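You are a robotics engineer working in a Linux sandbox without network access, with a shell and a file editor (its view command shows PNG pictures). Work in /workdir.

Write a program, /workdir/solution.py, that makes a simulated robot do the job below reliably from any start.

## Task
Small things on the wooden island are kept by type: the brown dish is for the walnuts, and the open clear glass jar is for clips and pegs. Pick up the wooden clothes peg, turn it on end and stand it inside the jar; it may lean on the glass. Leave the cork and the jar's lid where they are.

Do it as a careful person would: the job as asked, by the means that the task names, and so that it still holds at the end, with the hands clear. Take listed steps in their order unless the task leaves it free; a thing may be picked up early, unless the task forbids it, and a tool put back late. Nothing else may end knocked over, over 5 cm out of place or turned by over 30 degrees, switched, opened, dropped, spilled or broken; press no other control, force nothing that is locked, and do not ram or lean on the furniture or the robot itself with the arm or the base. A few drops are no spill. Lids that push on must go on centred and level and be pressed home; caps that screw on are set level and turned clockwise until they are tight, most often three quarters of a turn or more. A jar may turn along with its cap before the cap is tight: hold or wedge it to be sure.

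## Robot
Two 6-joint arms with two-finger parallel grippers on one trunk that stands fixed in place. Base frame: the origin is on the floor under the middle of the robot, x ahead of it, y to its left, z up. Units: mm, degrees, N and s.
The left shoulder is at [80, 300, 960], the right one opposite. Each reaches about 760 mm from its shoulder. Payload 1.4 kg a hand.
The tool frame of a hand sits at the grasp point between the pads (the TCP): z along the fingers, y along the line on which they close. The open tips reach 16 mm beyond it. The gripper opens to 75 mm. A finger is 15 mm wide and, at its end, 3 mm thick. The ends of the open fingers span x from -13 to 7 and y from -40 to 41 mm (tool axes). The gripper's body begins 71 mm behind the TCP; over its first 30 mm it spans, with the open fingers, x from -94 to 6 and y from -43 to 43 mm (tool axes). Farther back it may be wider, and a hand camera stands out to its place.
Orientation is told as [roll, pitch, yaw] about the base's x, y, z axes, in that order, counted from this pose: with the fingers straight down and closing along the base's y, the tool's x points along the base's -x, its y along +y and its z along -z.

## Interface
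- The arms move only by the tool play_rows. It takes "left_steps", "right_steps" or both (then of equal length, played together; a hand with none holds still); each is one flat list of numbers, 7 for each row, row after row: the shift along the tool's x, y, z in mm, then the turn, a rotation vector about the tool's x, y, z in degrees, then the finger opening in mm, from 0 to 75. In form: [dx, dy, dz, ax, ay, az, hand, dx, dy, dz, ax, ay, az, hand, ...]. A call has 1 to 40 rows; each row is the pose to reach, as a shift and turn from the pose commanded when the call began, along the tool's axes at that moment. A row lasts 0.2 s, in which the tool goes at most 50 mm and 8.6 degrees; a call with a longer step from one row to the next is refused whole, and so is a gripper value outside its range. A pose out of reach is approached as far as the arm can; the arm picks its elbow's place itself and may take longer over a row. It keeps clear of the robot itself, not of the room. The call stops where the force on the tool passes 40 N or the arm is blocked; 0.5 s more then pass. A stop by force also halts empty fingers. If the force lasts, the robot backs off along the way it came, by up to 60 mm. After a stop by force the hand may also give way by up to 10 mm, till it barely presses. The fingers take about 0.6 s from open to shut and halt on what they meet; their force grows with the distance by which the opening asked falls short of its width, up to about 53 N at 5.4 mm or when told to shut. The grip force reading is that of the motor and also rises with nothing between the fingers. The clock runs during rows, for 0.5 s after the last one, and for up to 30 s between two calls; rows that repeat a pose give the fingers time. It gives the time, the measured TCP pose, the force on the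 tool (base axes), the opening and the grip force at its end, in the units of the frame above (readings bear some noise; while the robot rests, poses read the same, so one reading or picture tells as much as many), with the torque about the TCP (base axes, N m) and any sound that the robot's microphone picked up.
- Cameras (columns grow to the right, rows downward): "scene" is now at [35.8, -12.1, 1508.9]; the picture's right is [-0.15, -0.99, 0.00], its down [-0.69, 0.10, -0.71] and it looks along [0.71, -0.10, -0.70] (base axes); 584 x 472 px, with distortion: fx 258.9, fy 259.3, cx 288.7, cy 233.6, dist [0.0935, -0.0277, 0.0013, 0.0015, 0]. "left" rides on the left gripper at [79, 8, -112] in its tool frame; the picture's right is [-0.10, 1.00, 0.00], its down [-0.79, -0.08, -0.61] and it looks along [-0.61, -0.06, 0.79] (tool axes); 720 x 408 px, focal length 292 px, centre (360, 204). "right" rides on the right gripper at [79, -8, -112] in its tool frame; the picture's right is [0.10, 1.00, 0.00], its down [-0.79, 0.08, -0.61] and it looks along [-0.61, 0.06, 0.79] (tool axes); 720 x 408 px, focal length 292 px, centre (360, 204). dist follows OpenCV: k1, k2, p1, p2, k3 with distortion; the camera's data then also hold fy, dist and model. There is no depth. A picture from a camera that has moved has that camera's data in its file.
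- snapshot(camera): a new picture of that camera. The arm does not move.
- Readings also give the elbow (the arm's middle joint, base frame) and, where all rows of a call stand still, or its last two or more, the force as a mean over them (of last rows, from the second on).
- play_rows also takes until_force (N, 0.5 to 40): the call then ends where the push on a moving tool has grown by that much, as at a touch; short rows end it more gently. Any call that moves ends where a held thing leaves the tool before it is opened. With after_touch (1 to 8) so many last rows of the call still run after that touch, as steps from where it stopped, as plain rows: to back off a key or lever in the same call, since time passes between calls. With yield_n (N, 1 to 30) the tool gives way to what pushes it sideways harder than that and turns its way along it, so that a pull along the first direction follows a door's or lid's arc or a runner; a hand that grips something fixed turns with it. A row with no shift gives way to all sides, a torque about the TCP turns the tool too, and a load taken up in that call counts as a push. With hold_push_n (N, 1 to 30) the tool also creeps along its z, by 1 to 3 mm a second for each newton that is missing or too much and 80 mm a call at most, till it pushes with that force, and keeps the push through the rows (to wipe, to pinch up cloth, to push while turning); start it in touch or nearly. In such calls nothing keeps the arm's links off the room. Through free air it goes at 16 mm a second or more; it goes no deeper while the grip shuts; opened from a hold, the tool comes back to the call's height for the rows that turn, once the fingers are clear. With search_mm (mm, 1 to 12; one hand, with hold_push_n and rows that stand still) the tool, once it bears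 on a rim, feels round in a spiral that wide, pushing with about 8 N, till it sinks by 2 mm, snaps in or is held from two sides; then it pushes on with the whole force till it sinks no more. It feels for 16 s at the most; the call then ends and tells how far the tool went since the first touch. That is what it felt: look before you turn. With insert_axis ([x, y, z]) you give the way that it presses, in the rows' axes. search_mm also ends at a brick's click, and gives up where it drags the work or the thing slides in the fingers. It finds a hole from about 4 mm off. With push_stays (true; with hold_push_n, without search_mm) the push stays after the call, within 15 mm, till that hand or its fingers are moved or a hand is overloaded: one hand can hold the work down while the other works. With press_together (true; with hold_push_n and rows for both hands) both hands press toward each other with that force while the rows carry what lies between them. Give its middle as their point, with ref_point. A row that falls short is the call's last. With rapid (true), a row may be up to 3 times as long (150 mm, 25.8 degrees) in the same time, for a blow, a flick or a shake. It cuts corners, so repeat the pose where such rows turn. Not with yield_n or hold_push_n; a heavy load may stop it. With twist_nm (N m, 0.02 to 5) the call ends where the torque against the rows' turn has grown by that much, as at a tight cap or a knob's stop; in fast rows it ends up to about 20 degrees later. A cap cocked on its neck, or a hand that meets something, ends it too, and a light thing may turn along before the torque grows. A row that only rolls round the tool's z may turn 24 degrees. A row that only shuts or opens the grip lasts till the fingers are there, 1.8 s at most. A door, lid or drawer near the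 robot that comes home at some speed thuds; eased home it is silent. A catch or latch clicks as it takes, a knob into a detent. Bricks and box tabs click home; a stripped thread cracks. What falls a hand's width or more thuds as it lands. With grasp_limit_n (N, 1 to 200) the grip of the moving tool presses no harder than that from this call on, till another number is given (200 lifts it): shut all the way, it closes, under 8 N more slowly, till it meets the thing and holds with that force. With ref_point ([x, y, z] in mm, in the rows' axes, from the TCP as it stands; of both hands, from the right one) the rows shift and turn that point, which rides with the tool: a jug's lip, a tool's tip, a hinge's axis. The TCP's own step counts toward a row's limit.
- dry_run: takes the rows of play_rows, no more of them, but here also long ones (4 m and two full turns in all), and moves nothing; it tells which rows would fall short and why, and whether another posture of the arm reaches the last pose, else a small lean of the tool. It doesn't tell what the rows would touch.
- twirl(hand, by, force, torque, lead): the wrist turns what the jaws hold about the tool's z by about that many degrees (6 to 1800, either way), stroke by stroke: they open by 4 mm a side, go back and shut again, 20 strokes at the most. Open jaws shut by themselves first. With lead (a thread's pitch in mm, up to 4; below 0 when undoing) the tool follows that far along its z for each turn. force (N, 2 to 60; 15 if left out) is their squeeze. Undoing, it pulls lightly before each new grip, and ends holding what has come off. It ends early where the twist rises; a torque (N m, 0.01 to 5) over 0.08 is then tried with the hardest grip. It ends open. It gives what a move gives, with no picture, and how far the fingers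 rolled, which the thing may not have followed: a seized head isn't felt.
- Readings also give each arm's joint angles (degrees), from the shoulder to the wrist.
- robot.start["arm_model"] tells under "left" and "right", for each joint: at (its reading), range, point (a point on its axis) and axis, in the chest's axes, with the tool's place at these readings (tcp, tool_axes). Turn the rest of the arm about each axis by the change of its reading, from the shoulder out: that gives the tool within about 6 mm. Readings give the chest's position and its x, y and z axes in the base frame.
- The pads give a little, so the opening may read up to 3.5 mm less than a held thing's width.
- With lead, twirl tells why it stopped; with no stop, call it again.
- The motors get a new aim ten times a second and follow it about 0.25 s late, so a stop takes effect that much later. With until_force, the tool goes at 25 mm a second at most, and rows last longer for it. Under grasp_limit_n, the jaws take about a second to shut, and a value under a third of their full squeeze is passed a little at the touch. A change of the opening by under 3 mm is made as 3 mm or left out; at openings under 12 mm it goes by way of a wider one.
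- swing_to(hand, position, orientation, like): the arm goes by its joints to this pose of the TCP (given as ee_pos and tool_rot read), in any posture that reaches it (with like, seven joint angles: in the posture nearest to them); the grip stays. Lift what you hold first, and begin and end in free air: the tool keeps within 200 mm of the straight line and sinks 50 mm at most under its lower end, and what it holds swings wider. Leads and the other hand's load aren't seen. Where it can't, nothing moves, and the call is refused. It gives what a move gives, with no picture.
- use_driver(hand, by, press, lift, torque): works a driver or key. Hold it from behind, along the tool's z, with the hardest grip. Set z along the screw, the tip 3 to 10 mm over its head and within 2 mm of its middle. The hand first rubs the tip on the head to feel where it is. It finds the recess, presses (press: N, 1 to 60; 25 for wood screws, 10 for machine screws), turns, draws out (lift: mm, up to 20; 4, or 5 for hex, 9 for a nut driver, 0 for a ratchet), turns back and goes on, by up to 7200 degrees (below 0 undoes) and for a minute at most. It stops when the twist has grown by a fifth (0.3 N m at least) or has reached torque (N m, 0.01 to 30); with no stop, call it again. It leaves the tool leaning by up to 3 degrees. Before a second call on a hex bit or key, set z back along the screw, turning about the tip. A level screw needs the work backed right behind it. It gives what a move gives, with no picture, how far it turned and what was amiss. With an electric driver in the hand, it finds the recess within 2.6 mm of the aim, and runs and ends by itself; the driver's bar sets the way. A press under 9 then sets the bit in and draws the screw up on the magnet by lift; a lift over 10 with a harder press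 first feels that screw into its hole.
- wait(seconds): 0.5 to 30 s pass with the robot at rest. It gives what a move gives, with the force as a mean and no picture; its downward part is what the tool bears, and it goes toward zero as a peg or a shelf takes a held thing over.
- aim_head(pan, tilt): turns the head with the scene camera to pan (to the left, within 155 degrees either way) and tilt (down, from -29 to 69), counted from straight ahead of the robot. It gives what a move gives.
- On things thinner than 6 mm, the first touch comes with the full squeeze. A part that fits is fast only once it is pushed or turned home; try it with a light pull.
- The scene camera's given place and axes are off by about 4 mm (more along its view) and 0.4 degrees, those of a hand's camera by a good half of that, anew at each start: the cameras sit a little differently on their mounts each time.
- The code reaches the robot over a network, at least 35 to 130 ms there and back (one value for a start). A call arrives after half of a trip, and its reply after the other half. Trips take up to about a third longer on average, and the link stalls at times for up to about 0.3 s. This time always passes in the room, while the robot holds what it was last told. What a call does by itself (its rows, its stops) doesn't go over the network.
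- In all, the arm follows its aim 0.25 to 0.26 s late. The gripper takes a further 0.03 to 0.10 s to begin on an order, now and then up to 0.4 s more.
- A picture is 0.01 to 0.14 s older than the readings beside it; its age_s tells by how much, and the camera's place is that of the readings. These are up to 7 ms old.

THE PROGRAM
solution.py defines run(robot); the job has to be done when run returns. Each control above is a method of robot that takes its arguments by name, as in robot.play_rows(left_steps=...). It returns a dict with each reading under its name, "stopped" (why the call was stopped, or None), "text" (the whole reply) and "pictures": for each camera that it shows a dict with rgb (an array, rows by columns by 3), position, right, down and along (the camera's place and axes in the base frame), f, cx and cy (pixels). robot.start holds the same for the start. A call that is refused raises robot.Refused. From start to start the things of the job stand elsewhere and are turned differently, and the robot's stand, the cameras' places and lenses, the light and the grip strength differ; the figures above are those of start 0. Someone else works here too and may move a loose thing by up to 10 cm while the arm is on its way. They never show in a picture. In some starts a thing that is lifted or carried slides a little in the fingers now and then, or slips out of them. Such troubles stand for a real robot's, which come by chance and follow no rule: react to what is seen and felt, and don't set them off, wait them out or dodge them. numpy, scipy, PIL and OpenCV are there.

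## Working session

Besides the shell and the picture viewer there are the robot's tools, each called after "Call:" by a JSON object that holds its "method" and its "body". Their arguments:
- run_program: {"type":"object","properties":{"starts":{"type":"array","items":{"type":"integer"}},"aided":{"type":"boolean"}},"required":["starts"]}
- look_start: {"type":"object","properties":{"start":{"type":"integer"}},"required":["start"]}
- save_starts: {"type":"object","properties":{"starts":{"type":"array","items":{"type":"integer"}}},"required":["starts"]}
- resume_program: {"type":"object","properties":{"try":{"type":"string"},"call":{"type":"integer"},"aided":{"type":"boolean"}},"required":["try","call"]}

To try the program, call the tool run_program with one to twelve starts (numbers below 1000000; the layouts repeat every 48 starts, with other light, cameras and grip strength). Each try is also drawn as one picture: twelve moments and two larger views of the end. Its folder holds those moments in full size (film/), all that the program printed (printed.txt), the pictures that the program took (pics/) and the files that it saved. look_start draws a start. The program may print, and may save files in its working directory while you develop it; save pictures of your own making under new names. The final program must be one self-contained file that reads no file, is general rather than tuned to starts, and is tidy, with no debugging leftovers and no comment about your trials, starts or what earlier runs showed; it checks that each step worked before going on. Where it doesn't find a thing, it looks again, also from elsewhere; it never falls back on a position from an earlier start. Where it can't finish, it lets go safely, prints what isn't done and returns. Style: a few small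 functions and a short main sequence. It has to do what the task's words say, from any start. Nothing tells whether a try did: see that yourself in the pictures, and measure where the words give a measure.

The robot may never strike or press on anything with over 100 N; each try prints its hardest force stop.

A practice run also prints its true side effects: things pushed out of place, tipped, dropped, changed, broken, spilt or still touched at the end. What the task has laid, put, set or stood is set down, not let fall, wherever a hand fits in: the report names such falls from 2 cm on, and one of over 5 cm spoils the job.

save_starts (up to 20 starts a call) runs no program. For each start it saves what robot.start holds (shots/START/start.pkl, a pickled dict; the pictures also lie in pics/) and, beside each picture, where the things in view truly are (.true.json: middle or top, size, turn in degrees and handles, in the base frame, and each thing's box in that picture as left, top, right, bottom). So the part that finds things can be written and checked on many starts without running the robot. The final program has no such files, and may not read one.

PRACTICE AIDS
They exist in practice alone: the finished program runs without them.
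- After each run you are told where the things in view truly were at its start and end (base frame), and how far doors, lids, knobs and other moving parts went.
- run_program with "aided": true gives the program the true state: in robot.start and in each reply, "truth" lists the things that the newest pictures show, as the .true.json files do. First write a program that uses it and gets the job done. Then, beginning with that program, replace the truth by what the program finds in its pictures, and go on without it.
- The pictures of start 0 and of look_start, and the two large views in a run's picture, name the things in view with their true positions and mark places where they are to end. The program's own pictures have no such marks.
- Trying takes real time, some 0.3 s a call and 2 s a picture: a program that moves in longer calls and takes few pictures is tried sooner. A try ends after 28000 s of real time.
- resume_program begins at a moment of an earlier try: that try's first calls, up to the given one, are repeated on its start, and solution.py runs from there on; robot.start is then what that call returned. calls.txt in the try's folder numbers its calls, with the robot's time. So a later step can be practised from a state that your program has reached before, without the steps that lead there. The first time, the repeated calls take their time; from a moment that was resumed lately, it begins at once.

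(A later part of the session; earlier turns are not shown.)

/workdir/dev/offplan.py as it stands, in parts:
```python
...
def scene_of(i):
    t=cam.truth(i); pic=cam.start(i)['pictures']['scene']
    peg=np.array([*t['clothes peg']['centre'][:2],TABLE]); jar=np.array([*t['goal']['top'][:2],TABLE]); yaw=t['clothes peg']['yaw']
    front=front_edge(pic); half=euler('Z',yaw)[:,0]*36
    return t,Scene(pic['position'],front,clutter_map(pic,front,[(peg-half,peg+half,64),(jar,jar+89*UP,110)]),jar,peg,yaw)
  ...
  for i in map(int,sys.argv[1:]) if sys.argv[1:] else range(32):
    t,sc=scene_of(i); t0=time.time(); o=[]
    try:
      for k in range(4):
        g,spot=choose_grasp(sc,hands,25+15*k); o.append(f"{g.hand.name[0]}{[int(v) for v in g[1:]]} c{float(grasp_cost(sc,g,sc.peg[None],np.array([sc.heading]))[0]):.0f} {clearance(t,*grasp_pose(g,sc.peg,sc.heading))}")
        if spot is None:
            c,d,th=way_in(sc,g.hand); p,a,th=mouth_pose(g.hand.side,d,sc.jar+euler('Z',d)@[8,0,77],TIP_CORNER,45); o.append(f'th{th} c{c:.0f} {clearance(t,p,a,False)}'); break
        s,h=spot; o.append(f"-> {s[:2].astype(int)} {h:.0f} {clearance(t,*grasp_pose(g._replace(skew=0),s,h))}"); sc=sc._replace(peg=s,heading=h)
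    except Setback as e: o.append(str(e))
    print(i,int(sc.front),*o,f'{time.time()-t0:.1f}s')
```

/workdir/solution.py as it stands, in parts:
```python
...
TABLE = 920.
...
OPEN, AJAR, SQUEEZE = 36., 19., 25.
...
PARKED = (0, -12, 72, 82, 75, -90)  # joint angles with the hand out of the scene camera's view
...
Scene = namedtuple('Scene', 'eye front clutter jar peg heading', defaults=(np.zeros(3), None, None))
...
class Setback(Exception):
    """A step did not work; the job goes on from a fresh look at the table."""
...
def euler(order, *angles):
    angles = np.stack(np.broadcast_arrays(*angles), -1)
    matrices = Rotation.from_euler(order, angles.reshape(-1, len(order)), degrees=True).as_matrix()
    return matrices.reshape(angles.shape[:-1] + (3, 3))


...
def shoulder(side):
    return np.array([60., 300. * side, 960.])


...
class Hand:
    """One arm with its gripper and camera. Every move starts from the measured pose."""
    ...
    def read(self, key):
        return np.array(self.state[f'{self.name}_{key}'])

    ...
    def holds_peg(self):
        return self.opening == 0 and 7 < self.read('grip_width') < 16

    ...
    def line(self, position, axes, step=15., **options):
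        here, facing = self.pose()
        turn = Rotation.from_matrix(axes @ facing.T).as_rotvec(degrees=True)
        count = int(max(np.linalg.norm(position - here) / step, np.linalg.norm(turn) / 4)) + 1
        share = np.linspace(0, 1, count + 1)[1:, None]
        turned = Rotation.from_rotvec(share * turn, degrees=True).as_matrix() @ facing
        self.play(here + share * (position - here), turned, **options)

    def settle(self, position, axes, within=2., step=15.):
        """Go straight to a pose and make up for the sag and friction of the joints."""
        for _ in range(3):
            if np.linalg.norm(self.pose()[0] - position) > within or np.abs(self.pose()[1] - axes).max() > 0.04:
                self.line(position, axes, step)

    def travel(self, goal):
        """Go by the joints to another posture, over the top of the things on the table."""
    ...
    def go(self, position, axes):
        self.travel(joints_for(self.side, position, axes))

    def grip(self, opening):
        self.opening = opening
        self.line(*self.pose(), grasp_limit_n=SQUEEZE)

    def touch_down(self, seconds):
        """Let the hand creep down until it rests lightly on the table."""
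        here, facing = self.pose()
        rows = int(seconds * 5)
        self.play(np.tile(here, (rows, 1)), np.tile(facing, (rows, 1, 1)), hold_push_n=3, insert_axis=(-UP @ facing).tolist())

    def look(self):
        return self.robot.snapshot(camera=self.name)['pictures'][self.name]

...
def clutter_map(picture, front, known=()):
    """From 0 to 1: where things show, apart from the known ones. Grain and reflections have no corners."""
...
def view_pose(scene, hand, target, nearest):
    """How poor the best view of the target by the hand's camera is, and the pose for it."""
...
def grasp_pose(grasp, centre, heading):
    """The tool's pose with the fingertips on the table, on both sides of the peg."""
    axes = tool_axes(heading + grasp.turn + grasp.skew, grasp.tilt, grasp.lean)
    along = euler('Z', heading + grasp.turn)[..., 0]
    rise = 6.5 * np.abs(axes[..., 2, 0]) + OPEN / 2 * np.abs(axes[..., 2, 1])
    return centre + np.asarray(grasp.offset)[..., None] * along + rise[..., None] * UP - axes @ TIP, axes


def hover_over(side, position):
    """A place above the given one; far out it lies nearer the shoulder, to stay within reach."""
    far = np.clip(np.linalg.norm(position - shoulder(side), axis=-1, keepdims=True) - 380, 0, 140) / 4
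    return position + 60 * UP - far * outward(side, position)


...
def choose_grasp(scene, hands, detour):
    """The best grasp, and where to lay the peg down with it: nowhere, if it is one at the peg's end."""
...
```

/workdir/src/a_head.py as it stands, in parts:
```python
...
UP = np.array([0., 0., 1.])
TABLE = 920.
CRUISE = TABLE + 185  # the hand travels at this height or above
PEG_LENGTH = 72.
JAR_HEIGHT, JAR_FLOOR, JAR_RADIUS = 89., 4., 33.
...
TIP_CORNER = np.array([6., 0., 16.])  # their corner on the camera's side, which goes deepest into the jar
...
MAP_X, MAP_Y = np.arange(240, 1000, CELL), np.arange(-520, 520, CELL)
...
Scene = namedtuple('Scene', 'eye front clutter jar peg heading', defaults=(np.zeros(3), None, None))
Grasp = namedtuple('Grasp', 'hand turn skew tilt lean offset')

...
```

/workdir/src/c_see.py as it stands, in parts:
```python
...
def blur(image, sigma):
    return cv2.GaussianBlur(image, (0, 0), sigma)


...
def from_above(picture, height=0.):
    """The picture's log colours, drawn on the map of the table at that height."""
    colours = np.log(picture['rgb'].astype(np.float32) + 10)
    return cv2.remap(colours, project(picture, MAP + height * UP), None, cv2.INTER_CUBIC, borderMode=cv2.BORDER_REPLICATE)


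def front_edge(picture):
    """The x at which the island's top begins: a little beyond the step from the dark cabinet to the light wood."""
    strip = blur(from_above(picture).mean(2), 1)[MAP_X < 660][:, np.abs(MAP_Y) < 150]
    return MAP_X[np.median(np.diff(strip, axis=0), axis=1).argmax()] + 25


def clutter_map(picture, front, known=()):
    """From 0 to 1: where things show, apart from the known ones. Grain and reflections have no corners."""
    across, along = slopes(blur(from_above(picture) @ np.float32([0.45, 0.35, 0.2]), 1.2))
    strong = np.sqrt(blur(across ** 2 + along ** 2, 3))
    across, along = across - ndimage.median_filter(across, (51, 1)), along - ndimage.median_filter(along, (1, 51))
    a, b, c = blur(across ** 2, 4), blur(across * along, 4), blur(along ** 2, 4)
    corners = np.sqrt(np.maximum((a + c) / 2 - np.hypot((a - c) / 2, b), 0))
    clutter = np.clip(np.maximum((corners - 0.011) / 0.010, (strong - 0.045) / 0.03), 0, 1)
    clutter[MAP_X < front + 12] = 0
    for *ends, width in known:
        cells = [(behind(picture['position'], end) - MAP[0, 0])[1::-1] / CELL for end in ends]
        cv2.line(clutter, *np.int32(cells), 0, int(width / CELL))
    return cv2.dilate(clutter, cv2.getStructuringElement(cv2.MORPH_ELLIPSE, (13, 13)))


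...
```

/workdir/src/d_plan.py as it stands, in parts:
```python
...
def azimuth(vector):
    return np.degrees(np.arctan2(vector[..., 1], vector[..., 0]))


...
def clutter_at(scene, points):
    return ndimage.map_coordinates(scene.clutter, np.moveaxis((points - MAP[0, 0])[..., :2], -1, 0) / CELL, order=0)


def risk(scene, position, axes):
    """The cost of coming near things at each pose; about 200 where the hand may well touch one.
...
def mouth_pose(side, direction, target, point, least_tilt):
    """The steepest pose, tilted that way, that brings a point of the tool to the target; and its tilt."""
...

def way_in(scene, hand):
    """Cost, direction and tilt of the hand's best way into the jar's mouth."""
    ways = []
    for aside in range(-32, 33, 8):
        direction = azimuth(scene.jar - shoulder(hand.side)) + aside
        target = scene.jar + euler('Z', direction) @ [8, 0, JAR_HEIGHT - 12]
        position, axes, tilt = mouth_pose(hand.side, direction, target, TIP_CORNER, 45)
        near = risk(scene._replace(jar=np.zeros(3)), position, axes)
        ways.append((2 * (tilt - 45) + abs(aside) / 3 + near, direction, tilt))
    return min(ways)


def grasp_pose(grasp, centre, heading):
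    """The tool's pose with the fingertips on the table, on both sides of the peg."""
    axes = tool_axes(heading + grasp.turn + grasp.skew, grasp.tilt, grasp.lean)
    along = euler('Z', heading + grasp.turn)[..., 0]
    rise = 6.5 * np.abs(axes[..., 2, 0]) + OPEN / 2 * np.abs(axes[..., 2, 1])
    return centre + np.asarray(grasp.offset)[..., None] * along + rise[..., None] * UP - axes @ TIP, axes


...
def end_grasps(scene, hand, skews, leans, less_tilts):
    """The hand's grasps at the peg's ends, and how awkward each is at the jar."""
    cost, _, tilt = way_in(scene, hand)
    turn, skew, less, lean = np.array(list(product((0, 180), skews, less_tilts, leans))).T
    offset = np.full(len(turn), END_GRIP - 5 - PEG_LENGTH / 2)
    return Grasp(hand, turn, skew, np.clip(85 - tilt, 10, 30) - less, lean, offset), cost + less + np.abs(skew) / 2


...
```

View /workdir/view/a.png

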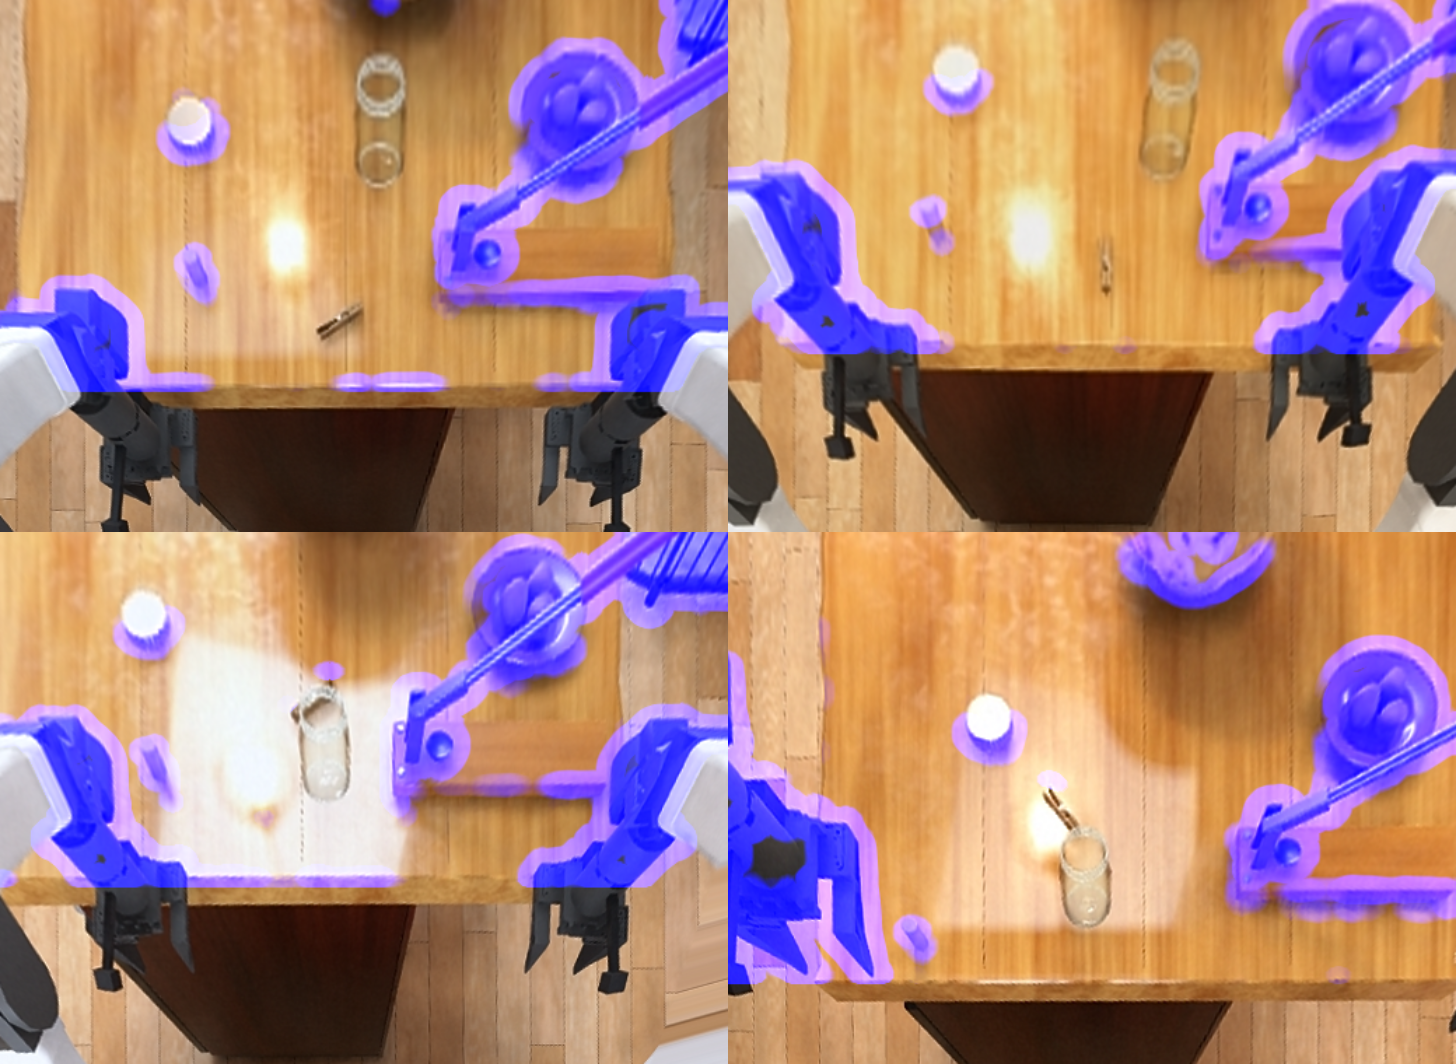

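```bash
cd /workdir; python3 - <<'EOF'
p='src/a_head.py'; s=open(p).read()
s=s.replace("Grasp = namedtuple(","Way = namedtuple('Way', 'cost direction tilt forward depth')\nGrasp = namedtuple(")
s=s.replace("TABLE = 920.\n","TABLE, TABLE_THICKNESS = 920., 42.\n")
open(p,'w').write(s)
p='src/c_see.py'; s=open(p).read()
a=s.index('def front_edge'); b=s.index('def clutter_map')
s=s[:a]+'''def front_edge(picture):
    """The x at which the island's top begins, from the step between the dark cabinet and the top's lower edge."""
    strip = blur(from_above(picture, -TABLE_THICKNESS).mean(2), 1)[MAP_X < 660][:, np.abs(MAP_Y) < 150]
    return MAP_X[np.median(np.diff(strip, axis=0), axis=1).argmax()]


'''+s[b:]
s=s.replace("front + 12]","front + 16]")
open(p,'w').write(s)
p='src/d_plan.py'; s=open(p).read()
a=s.index('def way_in'); b=s.index('def grasp_pose')
s=s[:a]+'''def way_in(scene, hand):
    """The hand's best way into the jar: the fingertips' corner ends that far past the mouth's middle and that deep."""
    ways = [Way(np.inf, 0, 45, 0, 0)]
    for aside, forward in product(range(-32, 33, 8), (8, 0, -8, -16)):
        direction = azimuth(scene.jar - shoulder(hand.side)) + aside
        target = scene.jar + euler('Z', direction) @ [forward, 0, JAR_HEIGHT - 4]
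        position, axes, tilt = mouth_pose(hand.side, direction, target, TIP_CORNER, 45)
        if np.isfinite(tilt):
            depth = (forward + 20) / np.tan(np.radians(tilt)) - 3.5
            near = risk(scene._replace(jar=np.zeros(3)), position - (depth - 4) * UP, axes)
            ways.append(Way(2.5 * (25 - depth) + abs(aside) / 3 + near, direction, tilt, forward, depth))
    return min(ways)


'''+s[b:]
s=s.replace("    cost, _, tilt = way_in(scene, hand)\n","    way = way_in(scene, hand)\n    tilt = np.clip(92 - way.tilt - way.forward, 10, 30)\n")
s=s.replace("np.clip(85 - tilt, 10, 30) - less, lean, offset), cost + less","tilt - less, lean, offset), way.cost + less")
open(p,'w').write(s)
p='dev/offplan.py'; s=open(p).read()
s=s.replace("c,d,th=way_in(sc,g.hand); p,a,th=mouth_pose(g.hand.side,d,sc.jar+euler('Z',d)@[8,0,77],TIP_CORNER,45); o.append(f'th{th} c{c:.0f} ",
"c,d,th,fw,dp=way_in(sc,g.hand); p,a,th=mouth_pose(g.hand.side,d,sc.jar+euler('Z',d)@[fw,0,89-dp],TIP_CORNER,th); o.append(f'th{th} f{fw} d{dp:.0f} c{c:.0f} ")
s=s.replace("t,sc=scene_of(i); t0","t,sc=scene_of(i)\n    if i>=48:\n      rng=np.random.default_rng(i)\n      while True:\n        pg=sc.peg+np.r_[rng.uniform(-75,75,2),0]\n        if pg[0]>sc.front+50 and np.linalg.norm(pg-sc.jar)>85 and clutter_at(sc,pg[None])[0]==0: break\n      sc=sc._replace(peg=pg,heading=sc.heading+rng.uniform(-20,20))\n    t0")
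s=s.replace("print(i,int(sc.front)","print(i%48,int(sc.front-t['nut cracker']['centre'][0]+162) if 'nut cracker' in t else '?'")
open(p,'w').write(s)
EOF
cat src/[a-d]_*.py > solution.py; python3 dev/offplan.py 11 25 29 12 16 13 $(seq 48 79) > /tmp/o1 & python3 dev/offplan.py $(seq 96 127) > /tmp/o2; wait; cat /tmp/o1 /tmp/o2
```

```text
11 2 r[0, 0, -45, 0, 0] c0  -> [ 545 -160] 132  r[180, 0, 10, 4, -28] c13  th74 f8 d5 c54 nc18 1.2s
25 -8 l[180, 0, -30, 0, 0] c0  -> [485 160] 48  l[0, 0, 10, -4, -28] c5  th86 f0 d-2 c67  1.4s
29 -10 l[180, 0, -35, 0, 0] c3  -> [503 -60] 324  r[0, 0, 30, 0, -28] c1  th49 f8 d21 c10  1.3s
12 -8 l[0, 15, 30, 0, -28] c18  th54 f8 d17 c20  1.0s
16 6 l[0, -5, 29, 0, -28] c1  th55 f8 d16 c22  1.2s
13 2 r[0, 18, -50, 0, -8] c64 jar18 -> [ 455 -140] 144  r[180, 0, 30, 0, -28] c1  th45 f8 d25 c1  1.8s
0 -6 l[180, 0, -35, 0, 0] c9  -> [397 100] 348  r[0, 0, 30, 0, -28] c1  th45 f8 d25 c1  2.1s
1 -4 r[0, 15, 30, 8, -28] c24  th45 f8 d25 c1  0.8s
2 -6 l[0, 20, 30, -4, -28] c16  th45 f8 d25 c1  0.6s
3 0 r[180, -9, -45, 0, 0] c4  -> [ 463 -160] 312  r[0, 0, 30, 0, -28] c0  th45 f8 d25 c1 nc22 2.0s
4 -2 l[180, 0, 30, 0, -28] c3  th45 f8 d25 c1  1.2s
5 -4 l[0, 0, -20, 0, 0] c0  -> [429  60] 108  r[0, 0, 30, 0, -28] c0  th45 f8 d25 c1  1.9s
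6 -6 l[0, 0, -15, 0, 0] c1  -> [357  60] 84  l[180, 0, 30, 0, -28] c0  th45 f8 d25 c1  2.3s
7 6 l[180, -9, -50, 6, 8] c19  -> [489  80] 36  l[0, 0, 30, 0, -28] c0  th45 f8 d25 c1  2.0s
8 0 l[180, 0, -30, 0, 0] c0  -> [453  40] 264  l[0, 0, 30, 0, -28] c0  th46 f8 d24 c4  1.9s
9 2 l[0, 15, 30, 0, -28] c4  th47 f8 d23 c6  1.1s
10 2 l[180, 18, -20, 0, -8] c26  -> [445 160] 36 cork20 l[0, 5, 30, 0, -28] c1  th45 f8 d25 c1  1.7s
11 -2 r[0, 27, -50, 0, 0] c19  -> [ 561 -160] 132  r[180, 0, 10, 4, -28] c30  th74 f8 d5 c54 nc18 1.0s
12 4 r[180, 0, -30, 0, 0] c0  -> [407 -20] 336  r[0, 0, 30, 0, -28] c0  th45 f8 d25 c1  2.2s
13 -6 l[0, 18, 0, 18, 0] c60  -> [427 120] 216  l[180, 0, 30, 0, -28] c15  th45 f8 d25 c4  1.9s
14 -2 l[0, 27, -35, 0, 0] c15  -> [481 220] 228  l[180, 0, 30, 0, -28] c0  th45 f8 d25 c7  2.2s
15 -4 r[180, -15, 30, 0, -28] c7  th45 f8 d25 c1  1.0s
16 4 l[0, 10, 29, 0, -28] c7  th55 f8 d16 c22  1.1s
17 10 r[180, -20, 30, 0, -28] c13  th45 f8 d25 c1  1.1s
18 6 l[0, -9, -20, 12, -16] c42  -> [479 160] 228  l[180, 0, 30, 0, -28] c9  th46 f8 d24 c4  1.6s
19 -4 r[0, 0, -15, 0, 0] c0  -> [ 399 -200] 252  r[180, 0, 30, 0, -28] c0 nc19 th45 f8 d25 c1  2.0s
20 0 l[0, 20, 30, 0, -28] c16  th50 f8 d20 c13  0.9s
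21 -2 l[180, -27, -30, 0, 0] c15  -> [461 220] 48  l[0, 0, 30, 0, -28] c0  th45 f8 d25 c1  1.5s
22 0 l[180, -15, 30, -4, -28] c11  th45 f8 d25 c1  1.1s
23 4 l[180, -18, -30, 6, -8] c14  -> [487  80] 36  l[0, 0, 30, 0, -28] c0  th45 f8 d25 c1  2.0s
24 4 l[180, -36, -35, 6, -16] c111  -> [487 100] 36  l[0, 0, 30, 0, -28] c0  th45 f8 d25 c1  1.9s
25 -8 l[180, 9, -30, 0, 0] c2  -> [485 160] 48  l[0, 0, 10, -4, -28] c5  th86 f0 d-2 c67  1.2s
26 -2 l[0, 27, -50, -6, 0] c28  -> [ 491 -100] 144  r[180, 0, 30, 0, -28] c0  th45 f8 d25 c1  1.6s
27 -2 r[180, 10, 30, 0, -28] c3  th50 f8 d20 c13  1.0s
28 -2 l[0, -9, -25, 18, 8] c51 lid23 -> [501 200] 228  l[180, 0, 30, 0, -28] c0  th45 f8 d25 c1  1.5s
29 -8 l[180, 0, -40, 0, 8] c0  -> [505 -60] 324  r[0, 0, 30, 0, -28] c0  th49 f8 d21 c10  1.2s
30 -14 l[180, -9, -25, 0, 0] c2  -> [529 200] 48 cork24 l[0, 0, 30, 0, -28] c2 cork17 th45 f8 d25 c1  1.4s
31 -4 no arm has a way to the peg 0.1s
0 4 l[180, 27, -50, 0, 0] c55  -> [ 407 -180] 312  r[0, 0, 30, 0, -28] c0  th45 f8 d25 c1  2.2s
1 -4 r[0, 15, 22, 8, -28] c27  th45 f8 d25 c1  0.7s
2 4 l[180, 0, -20, 0, 0] c0  -> [447 140] 36  l[0, 0, 30, 0, -28] c0  th45 f8 d25 c1  2.2s
3 -10 r[180, -9, -40, -12, 0] c21  -> [533 -60] 324  r[0, 0, 30, 0, -28] c0  th45 f8 d25 c4  1.8s
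4 2 l[180, 5, 30, 0, -28] c0  th45 f8 d25 c1  1.1s
5 -12 l[0, -18, -45, 0, 8] c32 jar25 -> [481 -60] 144  r[180, 0, 30, 0, -28] c0  th45 f8 d25 c1  1.5s
6 -4 r[180, 0, 30, 0, -28] c0  th45 f8 d25 c1  1.1s
7 -2 r[0, 15, 30, 8, -28] c17  th45 f8 d25 c1  1.0s
8 -8 l[180, 0, -30, 0, 0] c0  -> [505 200] 48  l[0, 0, 30, 0, -28] c3  th46 f8 d24 c4  1.4s
9 8 l[0, 0, 30, 0, -28] c0  th47 f8 d23 c6  1.1s
10 -2 l[180, 18, -45, 0, 8] c6  -> [501 140] 48  l[0, 0, 30, 0, -28] c0  th45 f8 d25 c1  1.5s
11 -14 r[0, 9, -45, 0, 0] c3  -> [ 549 -140] 132  r[180, 0, 10, 8, -28] c18  th74 f8 d5 c54 nc18 1.0s
12 2 l[180, -9, -25, 0, 0] c2  -> [465  20] 336  r[0, 0, 30, 0, -28] c2  th45 f8 d25 c1  2.1s
13 -8 l[180, 0, 0, -18, 0] c54  -> [445 160] 228  l[180, 0, 30, 0, -28] c1  th45 f8 d25 c1  1.7s
14 0 r[180, -18, -45, 0, 8] c6  -> [443   0] 336  r[0, 0, 24, 0, -28] c1  th60 f8 d13 c31  2.2s
15 -2 r[0, 0, -15, 0, 0] c0  -> [ 401 -200] 252  r[180, 0, 30, 0, -28] c0 nc19 th45 f8 d25 c1  2.0s
16 -4 l[0, -5, 29, -4, -28] c7  th55 f8 d16 c22  1.2s
17 0 r[180, -20, 30, 0, -28] c13  th45 f8 d25 c1  1.1s
18 -6 l[180, 9, -30, -12, 0] c21  -> [447  80] 264  l[0, 0, 30, 0, -28] c0  th46 f8 d24 c4  2.1s
19 -6 r[0, 0, -20, 0, 0] c0  -> [ 437 -120] 264  r[180, 0, 30, 0, -28] c0  th45 f8 d25 c1  2.1s
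20 -6 l[0, 10, 30, 0, -28] c2  th50 f8 d20 c13  1.0s
21 -4 l[180, -36, -40, 0, 0] c26  -> [459 220] 48  l[0, 0, 30, 0, -28] c0  th45 f8 d25 c1  1.6s
22 -6 l[180, -10, 30, -4, -28] c7  th45 f8 d25 c1  1.1s
23 0 r[180, 36, -45, 0, -8] c26  -> [483  80] 36  l[0, 0, 30, 0, -28] c0  th45 f8 d25 c1  2.0s
24 2 l[180, -36, -35, 6, -16] c67  -> [505 140] 48  l[0, 0, 30, 0, -28] c0  th45 f8 d25 c1  2.0s
25 -6 l[180, 0, -35, 0, 0] c0  -> [507 160] 48  l[0, 0, 10, -4, -28] c6  th86 f0 d-2 c67  1.2s
26 -8 l[0, 27, -45, -6, 8] c22  -> [ 485 -160] 132 nc23 r[180, 0, 30, 0, -28] c1  th45 f8 d25 c1  1.8s
27 -12 r[0, -15, 30, -4, -28] c10  th50 f8 d20 c13  1.0s
28 0 l[0, 9, 0, 6, 0] c17  -> [403  60] 252  l[0, 0, 30, 0, -28] c3  th45 f8 d25 c1  2.1s
29 0 l[180, 0, -45, 0, 0] c0  -> [ 513 -140] 312  r[0, 0, 30, 0, -28] c0  th49 f8 d21 c10  1.2s
30 0 r[0, -27, -45, 0, 0] c19  -> [503 160] 228  l[180, 0, 30, 0, -28] c0  th45 f8 d25 c1  1.6s
31 -10 l[0, 27, -50, -12, 8] c107 jar18 -> [ 573 -140] 132  r[180, 0, 24, 4, -28] c7  th60 f8 d13 c31  0.8s
```

```bash
cd /workdir; cat > src/e_job.py <<'EOF'


# ---------------------------------------------------------------- the steps of the job

def approach(hand, position, axes):
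    hover = hover_over(hand.side, position)
    hand.go(hover, axes)
    hand.settle(hover, axes, within=8)


def back_off(hand):
    here, facing = hand.pose()
    hand.line(here + 14 * UP, facing)
    hand.line(hover_over(hand.side, here), facing)


def pick_up(scene, grasp):
    """Close in on the peg by the hand's camera, grip it and lift it."""
    hand, centre, heading = grasp.hand, scene.peg, scene.heading
    hand.opening = OPEN
    approach(hand, *grasp_pose(grasp, centre, heading))
    for lift, search in ((28, 25), (14, 6)):
        centre, heading = see_peg(hand, centre, heading, search)
        if np.linalg.norm((centre - scene.peg)[:2]) > 30:
            raise Setback('the peg has moved')
        position, axes = grasp_pose(grasp, centre, heading)
        hand.settle(position + lift * UP, axes)
    see_peg(hand, centre, heading, 3)
    hand.touch_down(2.4)
    see_peg(hand, centre, heading, 3)
    hand.grip(AJAR + abs(grasp.skew) / 4)
    hand.touch_down(0.8)
    hand.grip(0)
    back_off(hand)
    if not hand.holds_peg():
        raise Setback('the fingers missed the peg')


def lay_down(grasp, spot, heading):
    hand = grasp.hand
    position, axes = grasp_pose(grasp._replace(skew=0), spot, heading)
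    approach(hand, position, axes)
    hand.settle(position + 22 * UP, axes, within=5)
    hand.touch_down(3.2)
    hand.grip(OPEN)
    back_off(hand)


def stand_in_jar(scene, grasp):
    hand, way = grasp.hand, way_in(scene, grasp.hand)
    mouth = scene.jar + JAR_HEIGHT * UP
    foot = held_peg(hand, grasp)
    hand.go(*view_pose(scene, hand, mouth, 240)[1:])
    mouth = see_jar(hand, mouth)

    def pose(share, forward, height):
        target = mouth + euler('Z', way.direction) @ [forward, 0, height]
        return mouth_pose(hand.side, way.direction, target, foot + share * (TIP_CORNER - foot), way.tilt)[:2]

    for stage in ((0, -25, 30), (0, 0, 10), (0.6, way.forward / 2, 0)):
        hand.settle(*pose(*stage), within=3, step=10)
        mouth = see_jar(hand, mouth)
    hand.settle(*pose(1, way.forward, -way.depth), step=5)
    see_jar(hand, mouth)
    hand.grip(AJAR)
    hand.line(*pose(1, way.forward - 12, 14), step=6)
    hand.line(*pose(1, -50, 45))
    see_jar(hand, mouth)
    hand.opening = 75
    hand.go(*view_pose(scene, hand, scene.jar + 40 * UP, 240)[1:])
    see_jar(hand, mouth)


def run(robot):
    hands = [Hand(robot, 'left'), Hand(robot, 'right')]
    for attempt in range(6):
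        try:
            scene = survey(robot, hands)
            grasp, spot = choose_grasp(scene, hands, 25 + 10 * attempt)
            print(grasp.hand.name, np.array(grasp[1:]), spot, way_in(scene, grasp.hand))
            for hand in hands:
                if hand is not grasp.hand:
                    hand.travel(PARKED)
            pick_up(scene, grasp)
            if spot is None:
                stand_in_jar(scene, grasp)
                return
            lay_down(grasp, *spot)
        except Setback as setback:
            print('SETBACK', setback)
EOF
cat > dev/aid.py <<'EOF'

import pickle
LOG=[]; TRUTH={}; RNG=np.random.default_rng(1)
def note(r):
    for t in r.get('truth',[]):
        if 'centre' in t: TRUTH[t['name']]=t
        elif 'top' in t: TRUTH['goal']=t
def log(tag,hand,pic,**kw):
    LOG.append(dict(tag=tag,hand=hand and hand.name,pic=pic,pose=hand and hand.pose(),width=hand and hand.read('grip_width'),truth=dict(TRUTH),**kw))
class Spy:
    def __init__(s,robot): s.robot=robot; s.start=robot.start; s.Refused=robot.Refused; note(s.start)
    def __getattr__(s,n):
        def f(**kw):
            kw={k:v for k,v in kw.items() if v is not None}
            r=getattr(s.robot,n)(**kw); note(r)
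            if n=='play_rows':
                h='left' if 'left_steps' in kw else 'right'; rows=kw[h+'_steps']
                print(f" {r['clock']} {h[0]} n{len(rows)//7} {'T' if 'hold_push_n' in kw else 'd'}{np.linalg.norm(rows[-7:-4]):.1f}",r[h+'_ee_pos'],r[h+'_ft_force'],r[h+'_grip_width'],np.round(r[h+'_joint angles']).astype(int),r['text'].split('clock')[0].strip()[:110])
            return r
        return f
def survey(robot,hands):
    for h in hands: h.opening=75; h.travel(PARKED)
    robot.aim_head(pan=0,tilt=48)
    pic=robot.snapshot(camera='scene')['pictures']['scene']; log('scene',None,pic)
    front=front_edge(pic); scene=Scene(pic['position'],front,clutter_map(pic,front))
    t=TRUTH['clothes peg']; peg=np.array([*t['centre'][:2],TABLE]); jar=np.array([*TRUTH['goal']['top'][:2],TABLE])
    for tag,target in (('viewjar',jar+40*UP),('viewpeg',peg)):
        views=[view_pose(scene,h,target,280) for h in hands]; k=int(np.argmin([v[0] for v in views]))
        hands[1-k].travel(PARKED); hands[k].go(*views[k][1:]); log(tag,hands[k],hands[k].look(),target=target)
    t=TRUTH['clothes peg']; peg=np.array([*t['centre'][:2],TABLE]); jar=np.array([*TRUTH['goal']['top'][:2],TABLE])
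    print('truth',t,jar); half=euler('Z',t['yaw'])[:,0]*36
    return Scene(pic['position'],front,clutter_map(pic,front,[(peg-half,peg+half,64),(jar,jar+89*UP,110)]),jar,peg,t['yaw'])
def see_peg(hand,centre,heading,search):
    log('peg',hand,hand.look(),centre=centre,heading=heading,search=search); t=TRUTH['clothes peg']; print('peg',t['centre'],t['yaw'],t['tilt'])
    return np.array([*t['centre'][:2],TABLE+4]),heading+(t['yaw']-heading+90)%180-90
def held_peg(hand,grasp):
    log('held',hand,hand.look(),grasp=tuple(grasp[1:])); print('held',TRUTH['clothes peg'])
    return np.array([2,0,13])+60*np.array([np.cos(np.radians(grasp.tilt)),0,np.sin(np.radians(grasp.tilt))])
def see_jar(hand,mouth):
    log('jar',hand,hand.look(),mouth=mouth); t=TRUTH['clothes peg']; print('jar',TRUTH['goal']['top'],'peg',t['centre'],t['tilt'],t['foot_top_z'])
    return np.array([*TRUTH['goal']['top'][:2],TABLE+JAR_HEIGHT+5])
_run=run
def run(robot):
    try: _run(Spy(robot))
    finally: pickle.dump(LOG,open('log.pkl','wb'))
EOF
cat src/[a-e]_*.py dev/aid.py > solution.py; python3 -c "import solution"
```

```text
(no output)
```

Call:
{"method": "run_program", "body": {"starts": [0,2,11], "aided": true}}

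```text
start 0: the program ran to its end; ended at 235 s after 139 calls; force stops 0; side effects: none; picture: runs/010_start0/film.png
truly, at the start (base frame, mm): clothes peg middle [589.0, 4.0, 925.0], turned -33.0 degrees; nut jar top [501.0, -147.0, 924.0], turned -140.0 degrees; cork middle [497.0, 200.0, 939.0], turned 90.0 degrees; nut cracker lever middle [460.0, -393.0, 1062.0], turned to -31.9 degrees (shut -32.0, open 9.0); nut cracker middle [460.0, -400.0, 957.0], turned -90.0 degrees; walnut middle [639.0, -452.0, 944.0], turned 113.0 degrees; jar lid middle [660.0, 100.0, 927.0], turned 90.0 degrees; nut jar middle [501.0, -147.0, 964.0], turned -140.0 degrees; walnut middle [660.0, -416.0, 944.0], turned 113.0 degrees; side plate middle [660.0, -440.0, 932.0], turned 95.0 degrees
truly, at the end (base frame, mm): clothes peg middle [507.0, -144.0, 959.0], turned 19.0 degrees; nut jar top [501.0, -147.0, 924.0], turned -140.0 degrees; nut jar middle [501.0, -147.0, 964.0], turned -140.0 degrees; nut cracker lever middle [460.0, -393.0, 1062.0], turned to -31.9 degrees (shut -32.0, open 9.0); nut cracker middle [460.0, -400.0, 957.0], turned -90.0 degrees; cork middle [497.0, 200.0, 939.0], turned 90.0 degrees; walnut middle [660.0, -416.0, 944.0], turned 113.0 degrees; walnut middle [639.0, -452.0, 944.0], turned 113.0 degrees; side plate middle [660.0, -440.0, 932.0], turned 95.0 degrees; jar lid middle [660.0, 100.0, 927.0], turned 90.0 degrees; walnut middle [681.0, -452.0, 944.0], turned 103.0 degrees
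truly, parts that move: nut cracker lever turns from -32 (shut) to 9 (open) degrees: -31.9 at the start, -31.9 to -31.9 on the way, -31.9 at the end
412.5, 57.8, 944.9] [-0.6, -0.5, -0.1] 36.0 [ 59  48   0  54  74 120 -99] 
 197.8 r n2 d10.2 [412.9, 58.2, 950.9] [1.8, 3.9, 0.6] 36.0 [ 59  48   0  54  74 120 -99] 
 198.7 r n2 d4.2 [413.0, 58.2, 955.4] [-0.8, 0.3, -1.3] 36.0 [ 59  47   0  54  74 120 -99] 
peg [445.0, 42.0, 925.0] 152.0 0
 202.0 r n13 T0.0 [413.4, 58.8, 941.9] [0.8, 4.1, 3.4] 36.0 [ 59  47   0  58  70 120 -99] 
peg [445.0, 42.0, 925.0] 152.0 0
 203.7 r n2 d0.0 [413.0, 58.3, 942.1] [-0.4, 2.2, 1.8] 19.8 [ 59  46   0  59  69 120 -99] 
 205.4 r n5 T0.0 [413.0, 58.4, 941.8] [2.1, 5.9, 4.8] 19.8 [ 60  46   0  60  69 121 -99] 
 206.8 r n2 d0.0 [413.5, 58.3, 941.8] [0.0, 2.9, 2.5] 11.1 [ 60  46   0  60  68 121 -99] 
 207.8 r n2 d14.0 [413.5, 59.5, 949.5] [-5.4, -11.0, -2.2] 11.1 [ 59  46   0  58  70 120 -99] 
 209.6 r n6 d61.2 [394.9, 35.7, 993.9] [3.5, 5.8, 1.5] 11.1 [ 60  39   0  60  77 120 -98] 
held {'name': 'clothes peg', 'centre': [428.0, 20.0, 976.0], 'size': [72.0, 12.0, 10.0], 'yaw': 157.0, 'tilt': 2, 'foot_top_z': [970.0, 982.0]}
 216.7 r n32 d240.8 [448.8, -164.8, 1116.8] [4.1, 2.7, 3.7] 11.1 [19 19  0 52 76 90  0] 
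jar [501.0, -147.0, 924.0] peg [442.0, -165.0, 1078.0] 64 [1044.0, 1113.0]
 218.4 r n5 d38.1 [483.7, -151.2, 1113.2] [7.4, 2.0, 5.5] 11.1 [19 13  0 68 54 90  1] 
jar [501.0, -147.0, 924.0] peg [484.0, -149.0, 1073.0] 77 [1037.0, 1110.0]
 220.0 r n5 d32.8 [504.9, -146.6, 1094.6] [-3.4, 0.2, -0.9] 11.1 [19 16  0 69 50 90  0] 
 221.0 r n2 d4.5 [508.1, -145.2, 1092.5] [-5.3, -1.7, -3.1] 11.1 [19 17  0 69 50 90  0] 
jar [501.0, -147.0, 924.0] peg [509.0, -143.0, 1053.0] 77 [1017.0, 1090.0]
 222.9 r n6 d42.0 [508.8, -144.7, 1046.6] [4.5, 2.2, 2.6] 11.1 [19 15  0 81 40 90  0] 
 223.8 r n2 d6.7 [504.1, -146.1, 1053.6] [3.7, 2.1, 1.4] 11.1 [19 13  0 82 40 90  0] 
jar [501.0, -147.0, 924.0] peg [505.0, -145.0, 1014.0] 77 [978.0, 1050.0]
 226.7 r n11 d48.6 [501.2, -146.8, 1003.2] [4.8, 1.0, 1.3] 11.1 [19 12  0 94 28 90  0] 
jar [501.0, -147.0, 924.0] peg [502.0, -146.0, 964.0] 77 [927.0, 1000.0]
 228.4 r n2 d0.0 [501.3, -146.9, 1003.0] [-0.1, 0.4, 0.6] 18.9 [19 12  0 94 28 90  0] 
 230.8 r n9 d42.1 [491.6, -150.8, 1040.1] [-0.2, 0.3, -2.7] 18.9 [19 10  0 89 36 90  0] 
 232.4 r n5 d58.2 [449.0, -165.3, 1081.4] [2.7, 1.1, 1.9] 18.9 [19  1  0 90 43 90  0] 
jar [501.0, -147.0, 924.0] peg [507.0, -144.0, 959.0] 68 [924.0, 994.0]
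 234.9 r n9 d23.7 [432.0, -170.6, 1103.8] [-3.1, -1.7, -3.2] 74.7 [19 20  0 52 82 90  0] 
jar [501.0, -147.0, 924.0] peg [507.0, -144.0, 959.0] 68 [924.0, 994.0]

start 2: the program ran to its end; ended at 170 s after 102 calls; force stops 0; side effects: none; picture: runs/010_start2/film.png
truly, at the start (base frame, mm): clothes peg middle [565.0, 122.0, 925.0], turned 28.0 degrees; nut jar top [515.0, -42.0, 924.0], turned -40.0 degrees; cork middle [450.0, 220.0, 939.0], turned 90.0 degrees; nut cracker lever middle [460.0, -293.0, 1062.0], turned to -31.9 degrees (shut -32.0, open 9.0); nut cracker middle [460.0, -300.0, 957.0], turned -90.0 degrees; jar lid middle [660.0, 200.0, 927.0], turned 90.0 degrees; nut jar middle [515.0, -42.0, 964.0], turned -40.0 degrees; walnut middle [639.0, -352.0, 944.0], turned 113.0 degrees; side plate middle [660.0, -340.0, 932.0], turned 95.0 degrees
truly, at the end (base frame, mm): clothes peg middle [520.0, -40.0, 960.0], turned -173.0 degrees; nut jar top [514.0, -41.0, 924.0], turned -39.0 degrees; nut cracker lever middle [460.0, -293.0, 1062.0], turned to -31.9 degrees (shut -32.0, open 9.0); nut jar middle [514.0, -41.0, 964.0], turned -39.0 degrees; cork middle [450.0, 220.0, 939.0], turned 90.0 degrees; nut cracker middle [460.0, -300.0, 957.0], turned -90.0 degrees; jar lid middle [660.0, 200.0, 927.0], turned 90.0 degrees; walnut middle [639.0, -352.0, 944.0], turned 113.0 degrees; walnut middle [660.0, -316.0, 944.0], turned 113.0 degrees; side plate middle [660.0, -340.0, 932.0], turned 95.0 degrees; walnut middle [681.0, -352.0, 944.0], turned 103.0 degrees
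truly, parts that move: nut cracker lever turns from -32 (shut) to 9 (open) degrees: -31.9 at the start, -31.9 to -31.9 on the way, -31.9 at the end
 35.0 0
 134.3 l n3 d15.6 [402.0, 95.7, 958.5] [0.1, -2.4, 1.1] 35.7 [ 48  20   0  96  59 120 -98] 
 135.2 l n2 d3.4 [402.1, 96.4, 954.9] [-3.5, 4.3, -0.1] 35.7 [ 48  21   0  96  59 120 -98] 
peg [432.0, 116.0, 925.0] 35.0 0
 138.4 l n13 T0.0 [403.1, 94.6, 938.3] [-1.3, -1.7, 4.5] 35.7 [ 49  22   0  98  55 120 -98] 
peg [432.0, 116.0, 925.0] 35.0 0
 140.1 l n2 d0.0 [404.4, 93.3, 938.0] [-1.6, -0.8, 4.3] 20.1 [ 49  22   0  99  55 121 -98] 
 141.6 l n5 T0.0 [404.5, 93.3, 937.8] [-1.8, -2.4, 5.4] 19.8 [ 49  22   0  99  54 121 -98] 
 143.0 l n2 d0.0 [405.7, 93.0, 937.7] [-1.2, 0.5, 3.6] 11.8 [ 49  22   0  99  54 121 -97] 
 143.9 l n2 d14.0 [402.1, 96.9, 938.8] [-2.6, 2.0, -0.7] 11.8 [ 49  22   0  98  56 121 -97] 
 145.5 l n5 d58.9 [402.6, 96.7, 991.0] [0.5, 0.2, -1.8] 11.8 [ 49  20   0  89  67 121 -97] 
held {'name': 'clothes peg', 'centre': [432.0, 116.0, 977.0], 'size': [72.0, 12.0, 10.0], 'yaw': 34.0, 'tilt': 2, 'foot_top_z': [972.0, 983.0]}
 151.9 l n29 d161.3 [457.6, 0.5, 1113.9] [3.5, -3.4, 4.6] 11.8 [37 31  0 40 67 90  0] 
jar [515.0, -42.0, 924.0] peg [463.0, -1.0, 1072.0] 79 [1036.0, 1109.0]
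 153.7 l n6 d49.4 [494.9, -27.0, 1117.4] [-5.5, 4.1, -4.3] 11.8 [37 38  0 33 60 90  0] 
 154.7 l n2 d5.4 [499.1, -29.5, 1111.7] [-2.0, 0.5, -2.7] 11.8 [37 38  0 34 59 90  0] 
jar [515.0, -42.0, 924.0] peg [508.0, -33.0, 1070.0] 86 [1033.0, 1106.0]
 156.1 l n4 d28.9 [516.7, -42.8, 1093.8] [-5.2, 2.9, -3.0] 11.8 [37 42  0 31 57 90  0] 
jar [515.0, -42.0, 924.0] peg [526.0, -47.0, 1051.0] 87 [1015.0, 1088.0]
 157.9 l n6 d43.1 [517.8, -45.2, 1053.1] [-1.8, 0.7, -0.3] 11.8 [37 43  0 37 54 90  0] 
jar [515.0, -42.0, 924.0] peg [526.0, -46.0, 1011.0] 83 [974.0, 1047.0]
 160.7 l n11 d48.2 [519.9, -45.8, 1003.6] [4.1, -3.5, 3.2] 11.8 [37 39  0 56 39 90  0] 
 161.9 l n3 d5.5 [517.3, -43.8, 1004.0] [5.8, -4.4, 2.3] 11.8 [37 38  0 58 38 90  0] 
 162.8 l n2 d2.3 [515.8, -43.0, 1004.2] [2.0, -1.5, 0.5] 11.8 [37 38  0 58 39 90  0] 
jar [514.0, -41.0, 925.0] peg [523.0, -45.0, 962.0] 82 [925.0, 998.0]
 164.0 l n2 d0.0 [515.0, -42.2, 1009.0] [-0.6, 0.5, -0.7] 18.6 [37 38  0 57 40 90  0] 
 166.2 l n8 d36.3 [502.9, -32.2, 1027.1] [0.0, 0.1, -2.5] 18.6 [37 38  0 51 49 90  0] 
 167.9 l n6 d63.1 [469.7, -7.6, 1079.7] [4.4, -3.7, 3.2] 18.6 [37 25  0 60 49 90  0] 
jar [514.0, -41.0, 924.0] peg [520.0, -40.0, 960.0] 90 [924.0, 996.0]
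 170.0 l n7 d52.8 [429.5, 22.8, 1104.4] [-2.5, 1.9, -3.0] 74.9 [37 28  0 44 73 90  0] 
jar [514.0, -41.0, 924.0] peg [520.0, -40.0, 960.0] 90 [924.0, 996.0]

start 11: the program ran to its end; ended at 159 s after 89 calls; force stops 0; side effects: none; picture: runs/010_start11/film.png
truly, at the start (base frame, mm): clothes peg middle [607.0, -8.0, 925.0], turned -176.0 degrees; nut jar top [755.0, -88.0, 924.0], turned 28.0 degrees; nut cracker middle [660.0, -300.0, 957.0], turned -90.0 degrees; cork middle [650.0, 228.0, 939.0], turned 90.0 degrees; nut cracker lever middle [660.0, -293.0, 1062.0], turned to -31.9 degrees (shut -32.0, open 9.0); nut jar middle [755.0, -88.0, 964.0], turned 28.0 degrees; walnut middle [839.0, -352.0, 944.0], turned 113.0 degrees
truly, at the end (base frame, mm): clothes peg middle [769.0, -85.0, 960.0], turned 16.0 degrees; nut jar top [755.0, -88.0, 924.0], turned 28.0 degrees; nut cracker lever middle [660.0, -293.0, 1062.0], turned to -31.9 degrees (shut -32.0, open 9.0); nut jar middle [755.0, -88.0, 964.0], turned 28.0 degrees; nut cracker middle [660.0, -300.0, 957.0], turned -90.0 degrees; walnut middle [860.0, -316.0, 944.0], turned 113.0 degrees; walnut middle [839.0, -352.0, 944.0], turned 113.0 degrees; side plate middle [860.0, -340.0, 932.0], turned 95.0 degrees; walnut middle [881.0, -352.0, 944.0], turned 103.0 degrees; cork middle [650.0, 228.0, 939.0], turned 90.0 degrees
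truly, parts that move: nut cracker lever turns from -32 (shut) to 9 (open) degrees: -31.9 at the start, -31.9 to -31.9 on the way, -31.9 at the end
[548.0, -266.0, 925.0] 120.0 0
 123.6 r n2 d0.0 [530.8, -241.2, 938.9] [-0.6, 0.8, 1.5] 18.2 [  15   38    0   67   70   99 -105] 
 125.2 r n5 T0.0 [531.0, -241.2, 938.7] [2.3, 1.6, 4.8] 18.2 [  15   38    0   67   70   99 -105] 
 126.6 r n2 d0.0 [530.8, -241.5, 938.6] [-3.8, -0.1, 2.4] 11.4 [  15   37    0   67   69   99 -105] 
 127.6 r n2 d14.0 [530.6, -241.2, 945.1] [-5.4, -1.0, -1.6] 11.4 [  15   38    0   65   71   99 -105] 
 129.2 r n5 d58.5 [509.0, -245.8, 986.7] [-0.7, 0.8, -2.8] 11.4 [  16   34    0   62   80   99 -105] 
held {'name': 'clothes peg', 'centre': [521.0, -274.0, 970.0], 'size': [72.0, 12.0, 10.0], 'yaw': 120.0, 'tilt': 4, 'foot_top_z': [962.0, 977.0]}
 135.8 r n29 d203.7 [632.0, -127.5, 1099.9] [12.6, 2.8, 5.7] 11.4 [17 42  0 34 47 90  0] 
jar [755.0, -88.0, 924.0] peg [633.0, -133.0, 1049.0] 67 [1014.0, 1084.0]
 138.7 r n11 d94.4 [717.9, -96.9, 1118.3] [6.3, 1.6, 1.8] 11.4 [17 50  0 37 15 90  0] 
 139.9 r n3 d10.4 [719.7, -97.8, 1115.8] [-7.9, -2.5, -2.0] 11.4 [17 50  0 36 15 90  0] 
 140.9 r n2 d7.4 [722.0, -97.5, 1111.4] [2.1, 0.0, 2.1] 11.4 [17 51  0 35 16 90  0] 
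jar [755.0, -88.0, 924.0] peg [738.0, -96.0, 1061.0] 90 [1025.0, 1098.0]
 142.8 r n5 d31.3 [740.5, -92.3, 1082.2] [-15.0, -4.9, -4.0] 11.4 [17 55  0 35 10 90  0] 
 143.8 r n2 d6.0 [742.1, -92.2, 1087.6] [-1.9, -0.4, 0.4] 11.4 [17 56  0 34  9 90  0] 
jar [755.0, -88.0, 924.0] peg [760.0, -90.0, 1036.0] 93 [1000.0, 1072.0]
 145.7 r n6 d42.4 [747.7, -90.4, 1050.6] [-10.2, -2.6, -1.6] 11.4 [17 58  0 36  8 90  0] 
 146.7 r n2 d5.0 [747.5, -90.1, 1044.5] [-7.0, -2.4, -1.9] 11.4 [17 59  0 34 10 90  0] 
jar [755.0, -88.0, 924.0] peg [762.0, -89.0, 993.0] 89 [957.0, 1029.0]
 148.7 r n6 d24.9 [751.7, -89.1, 1032.3] [-9.5, -4.0, -0.2] 11.4 [17 62  0 30 12 90  0] 
 150.1 r n4 d12.8 [751.8, -89.1, 1031.5] [-2.0, -0.7, 2.1] 11.4 [17 62  0 30 12 90  0] 
 151.5 r n4 d12.1 [753.4, -89.0, 1030.9] [5.2, 1.0, 4.9] 11.4 [17 62  0 30 11 90  0] 
jar [755.0, -88.0, 924.0] peg [765.0, -88.0, 980.0] 88 [944.0, 1017.0]
 152.8 r n2 d0.0 [753.0, -87.7, 1031.3] [5.2, 2.1, 4.3] 19.4 [17 62  0 30 11 90  0] 
 154.3 r n4 d17.3 [740.5, -92.4, 1030.0] [9.1, 2.5, 2.7] 19.4 [17 59  0 34 14 90  0] 
 156.1 r n6 d62.4 [689.6, -108.1, 1035.4] [8.7, 3.1, 3.1] 19.4 [17 44  0 56 13 90  0] 
jar [755.0, -88.0, 924.0] peg [771.0, -85.0, 960.0] 87 [924.0, 996.0]
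 159.0 r n10 d135.6 [576.6, -142.3, 1108.2] [5.7, 2.3, 2.6] 74.9 [17 36  0 37 59 90  0] 
jar [755.0, -88.0, 924.0] peg [769.0, -85.0, 960.0] 90 [924.0, 996.0]
```

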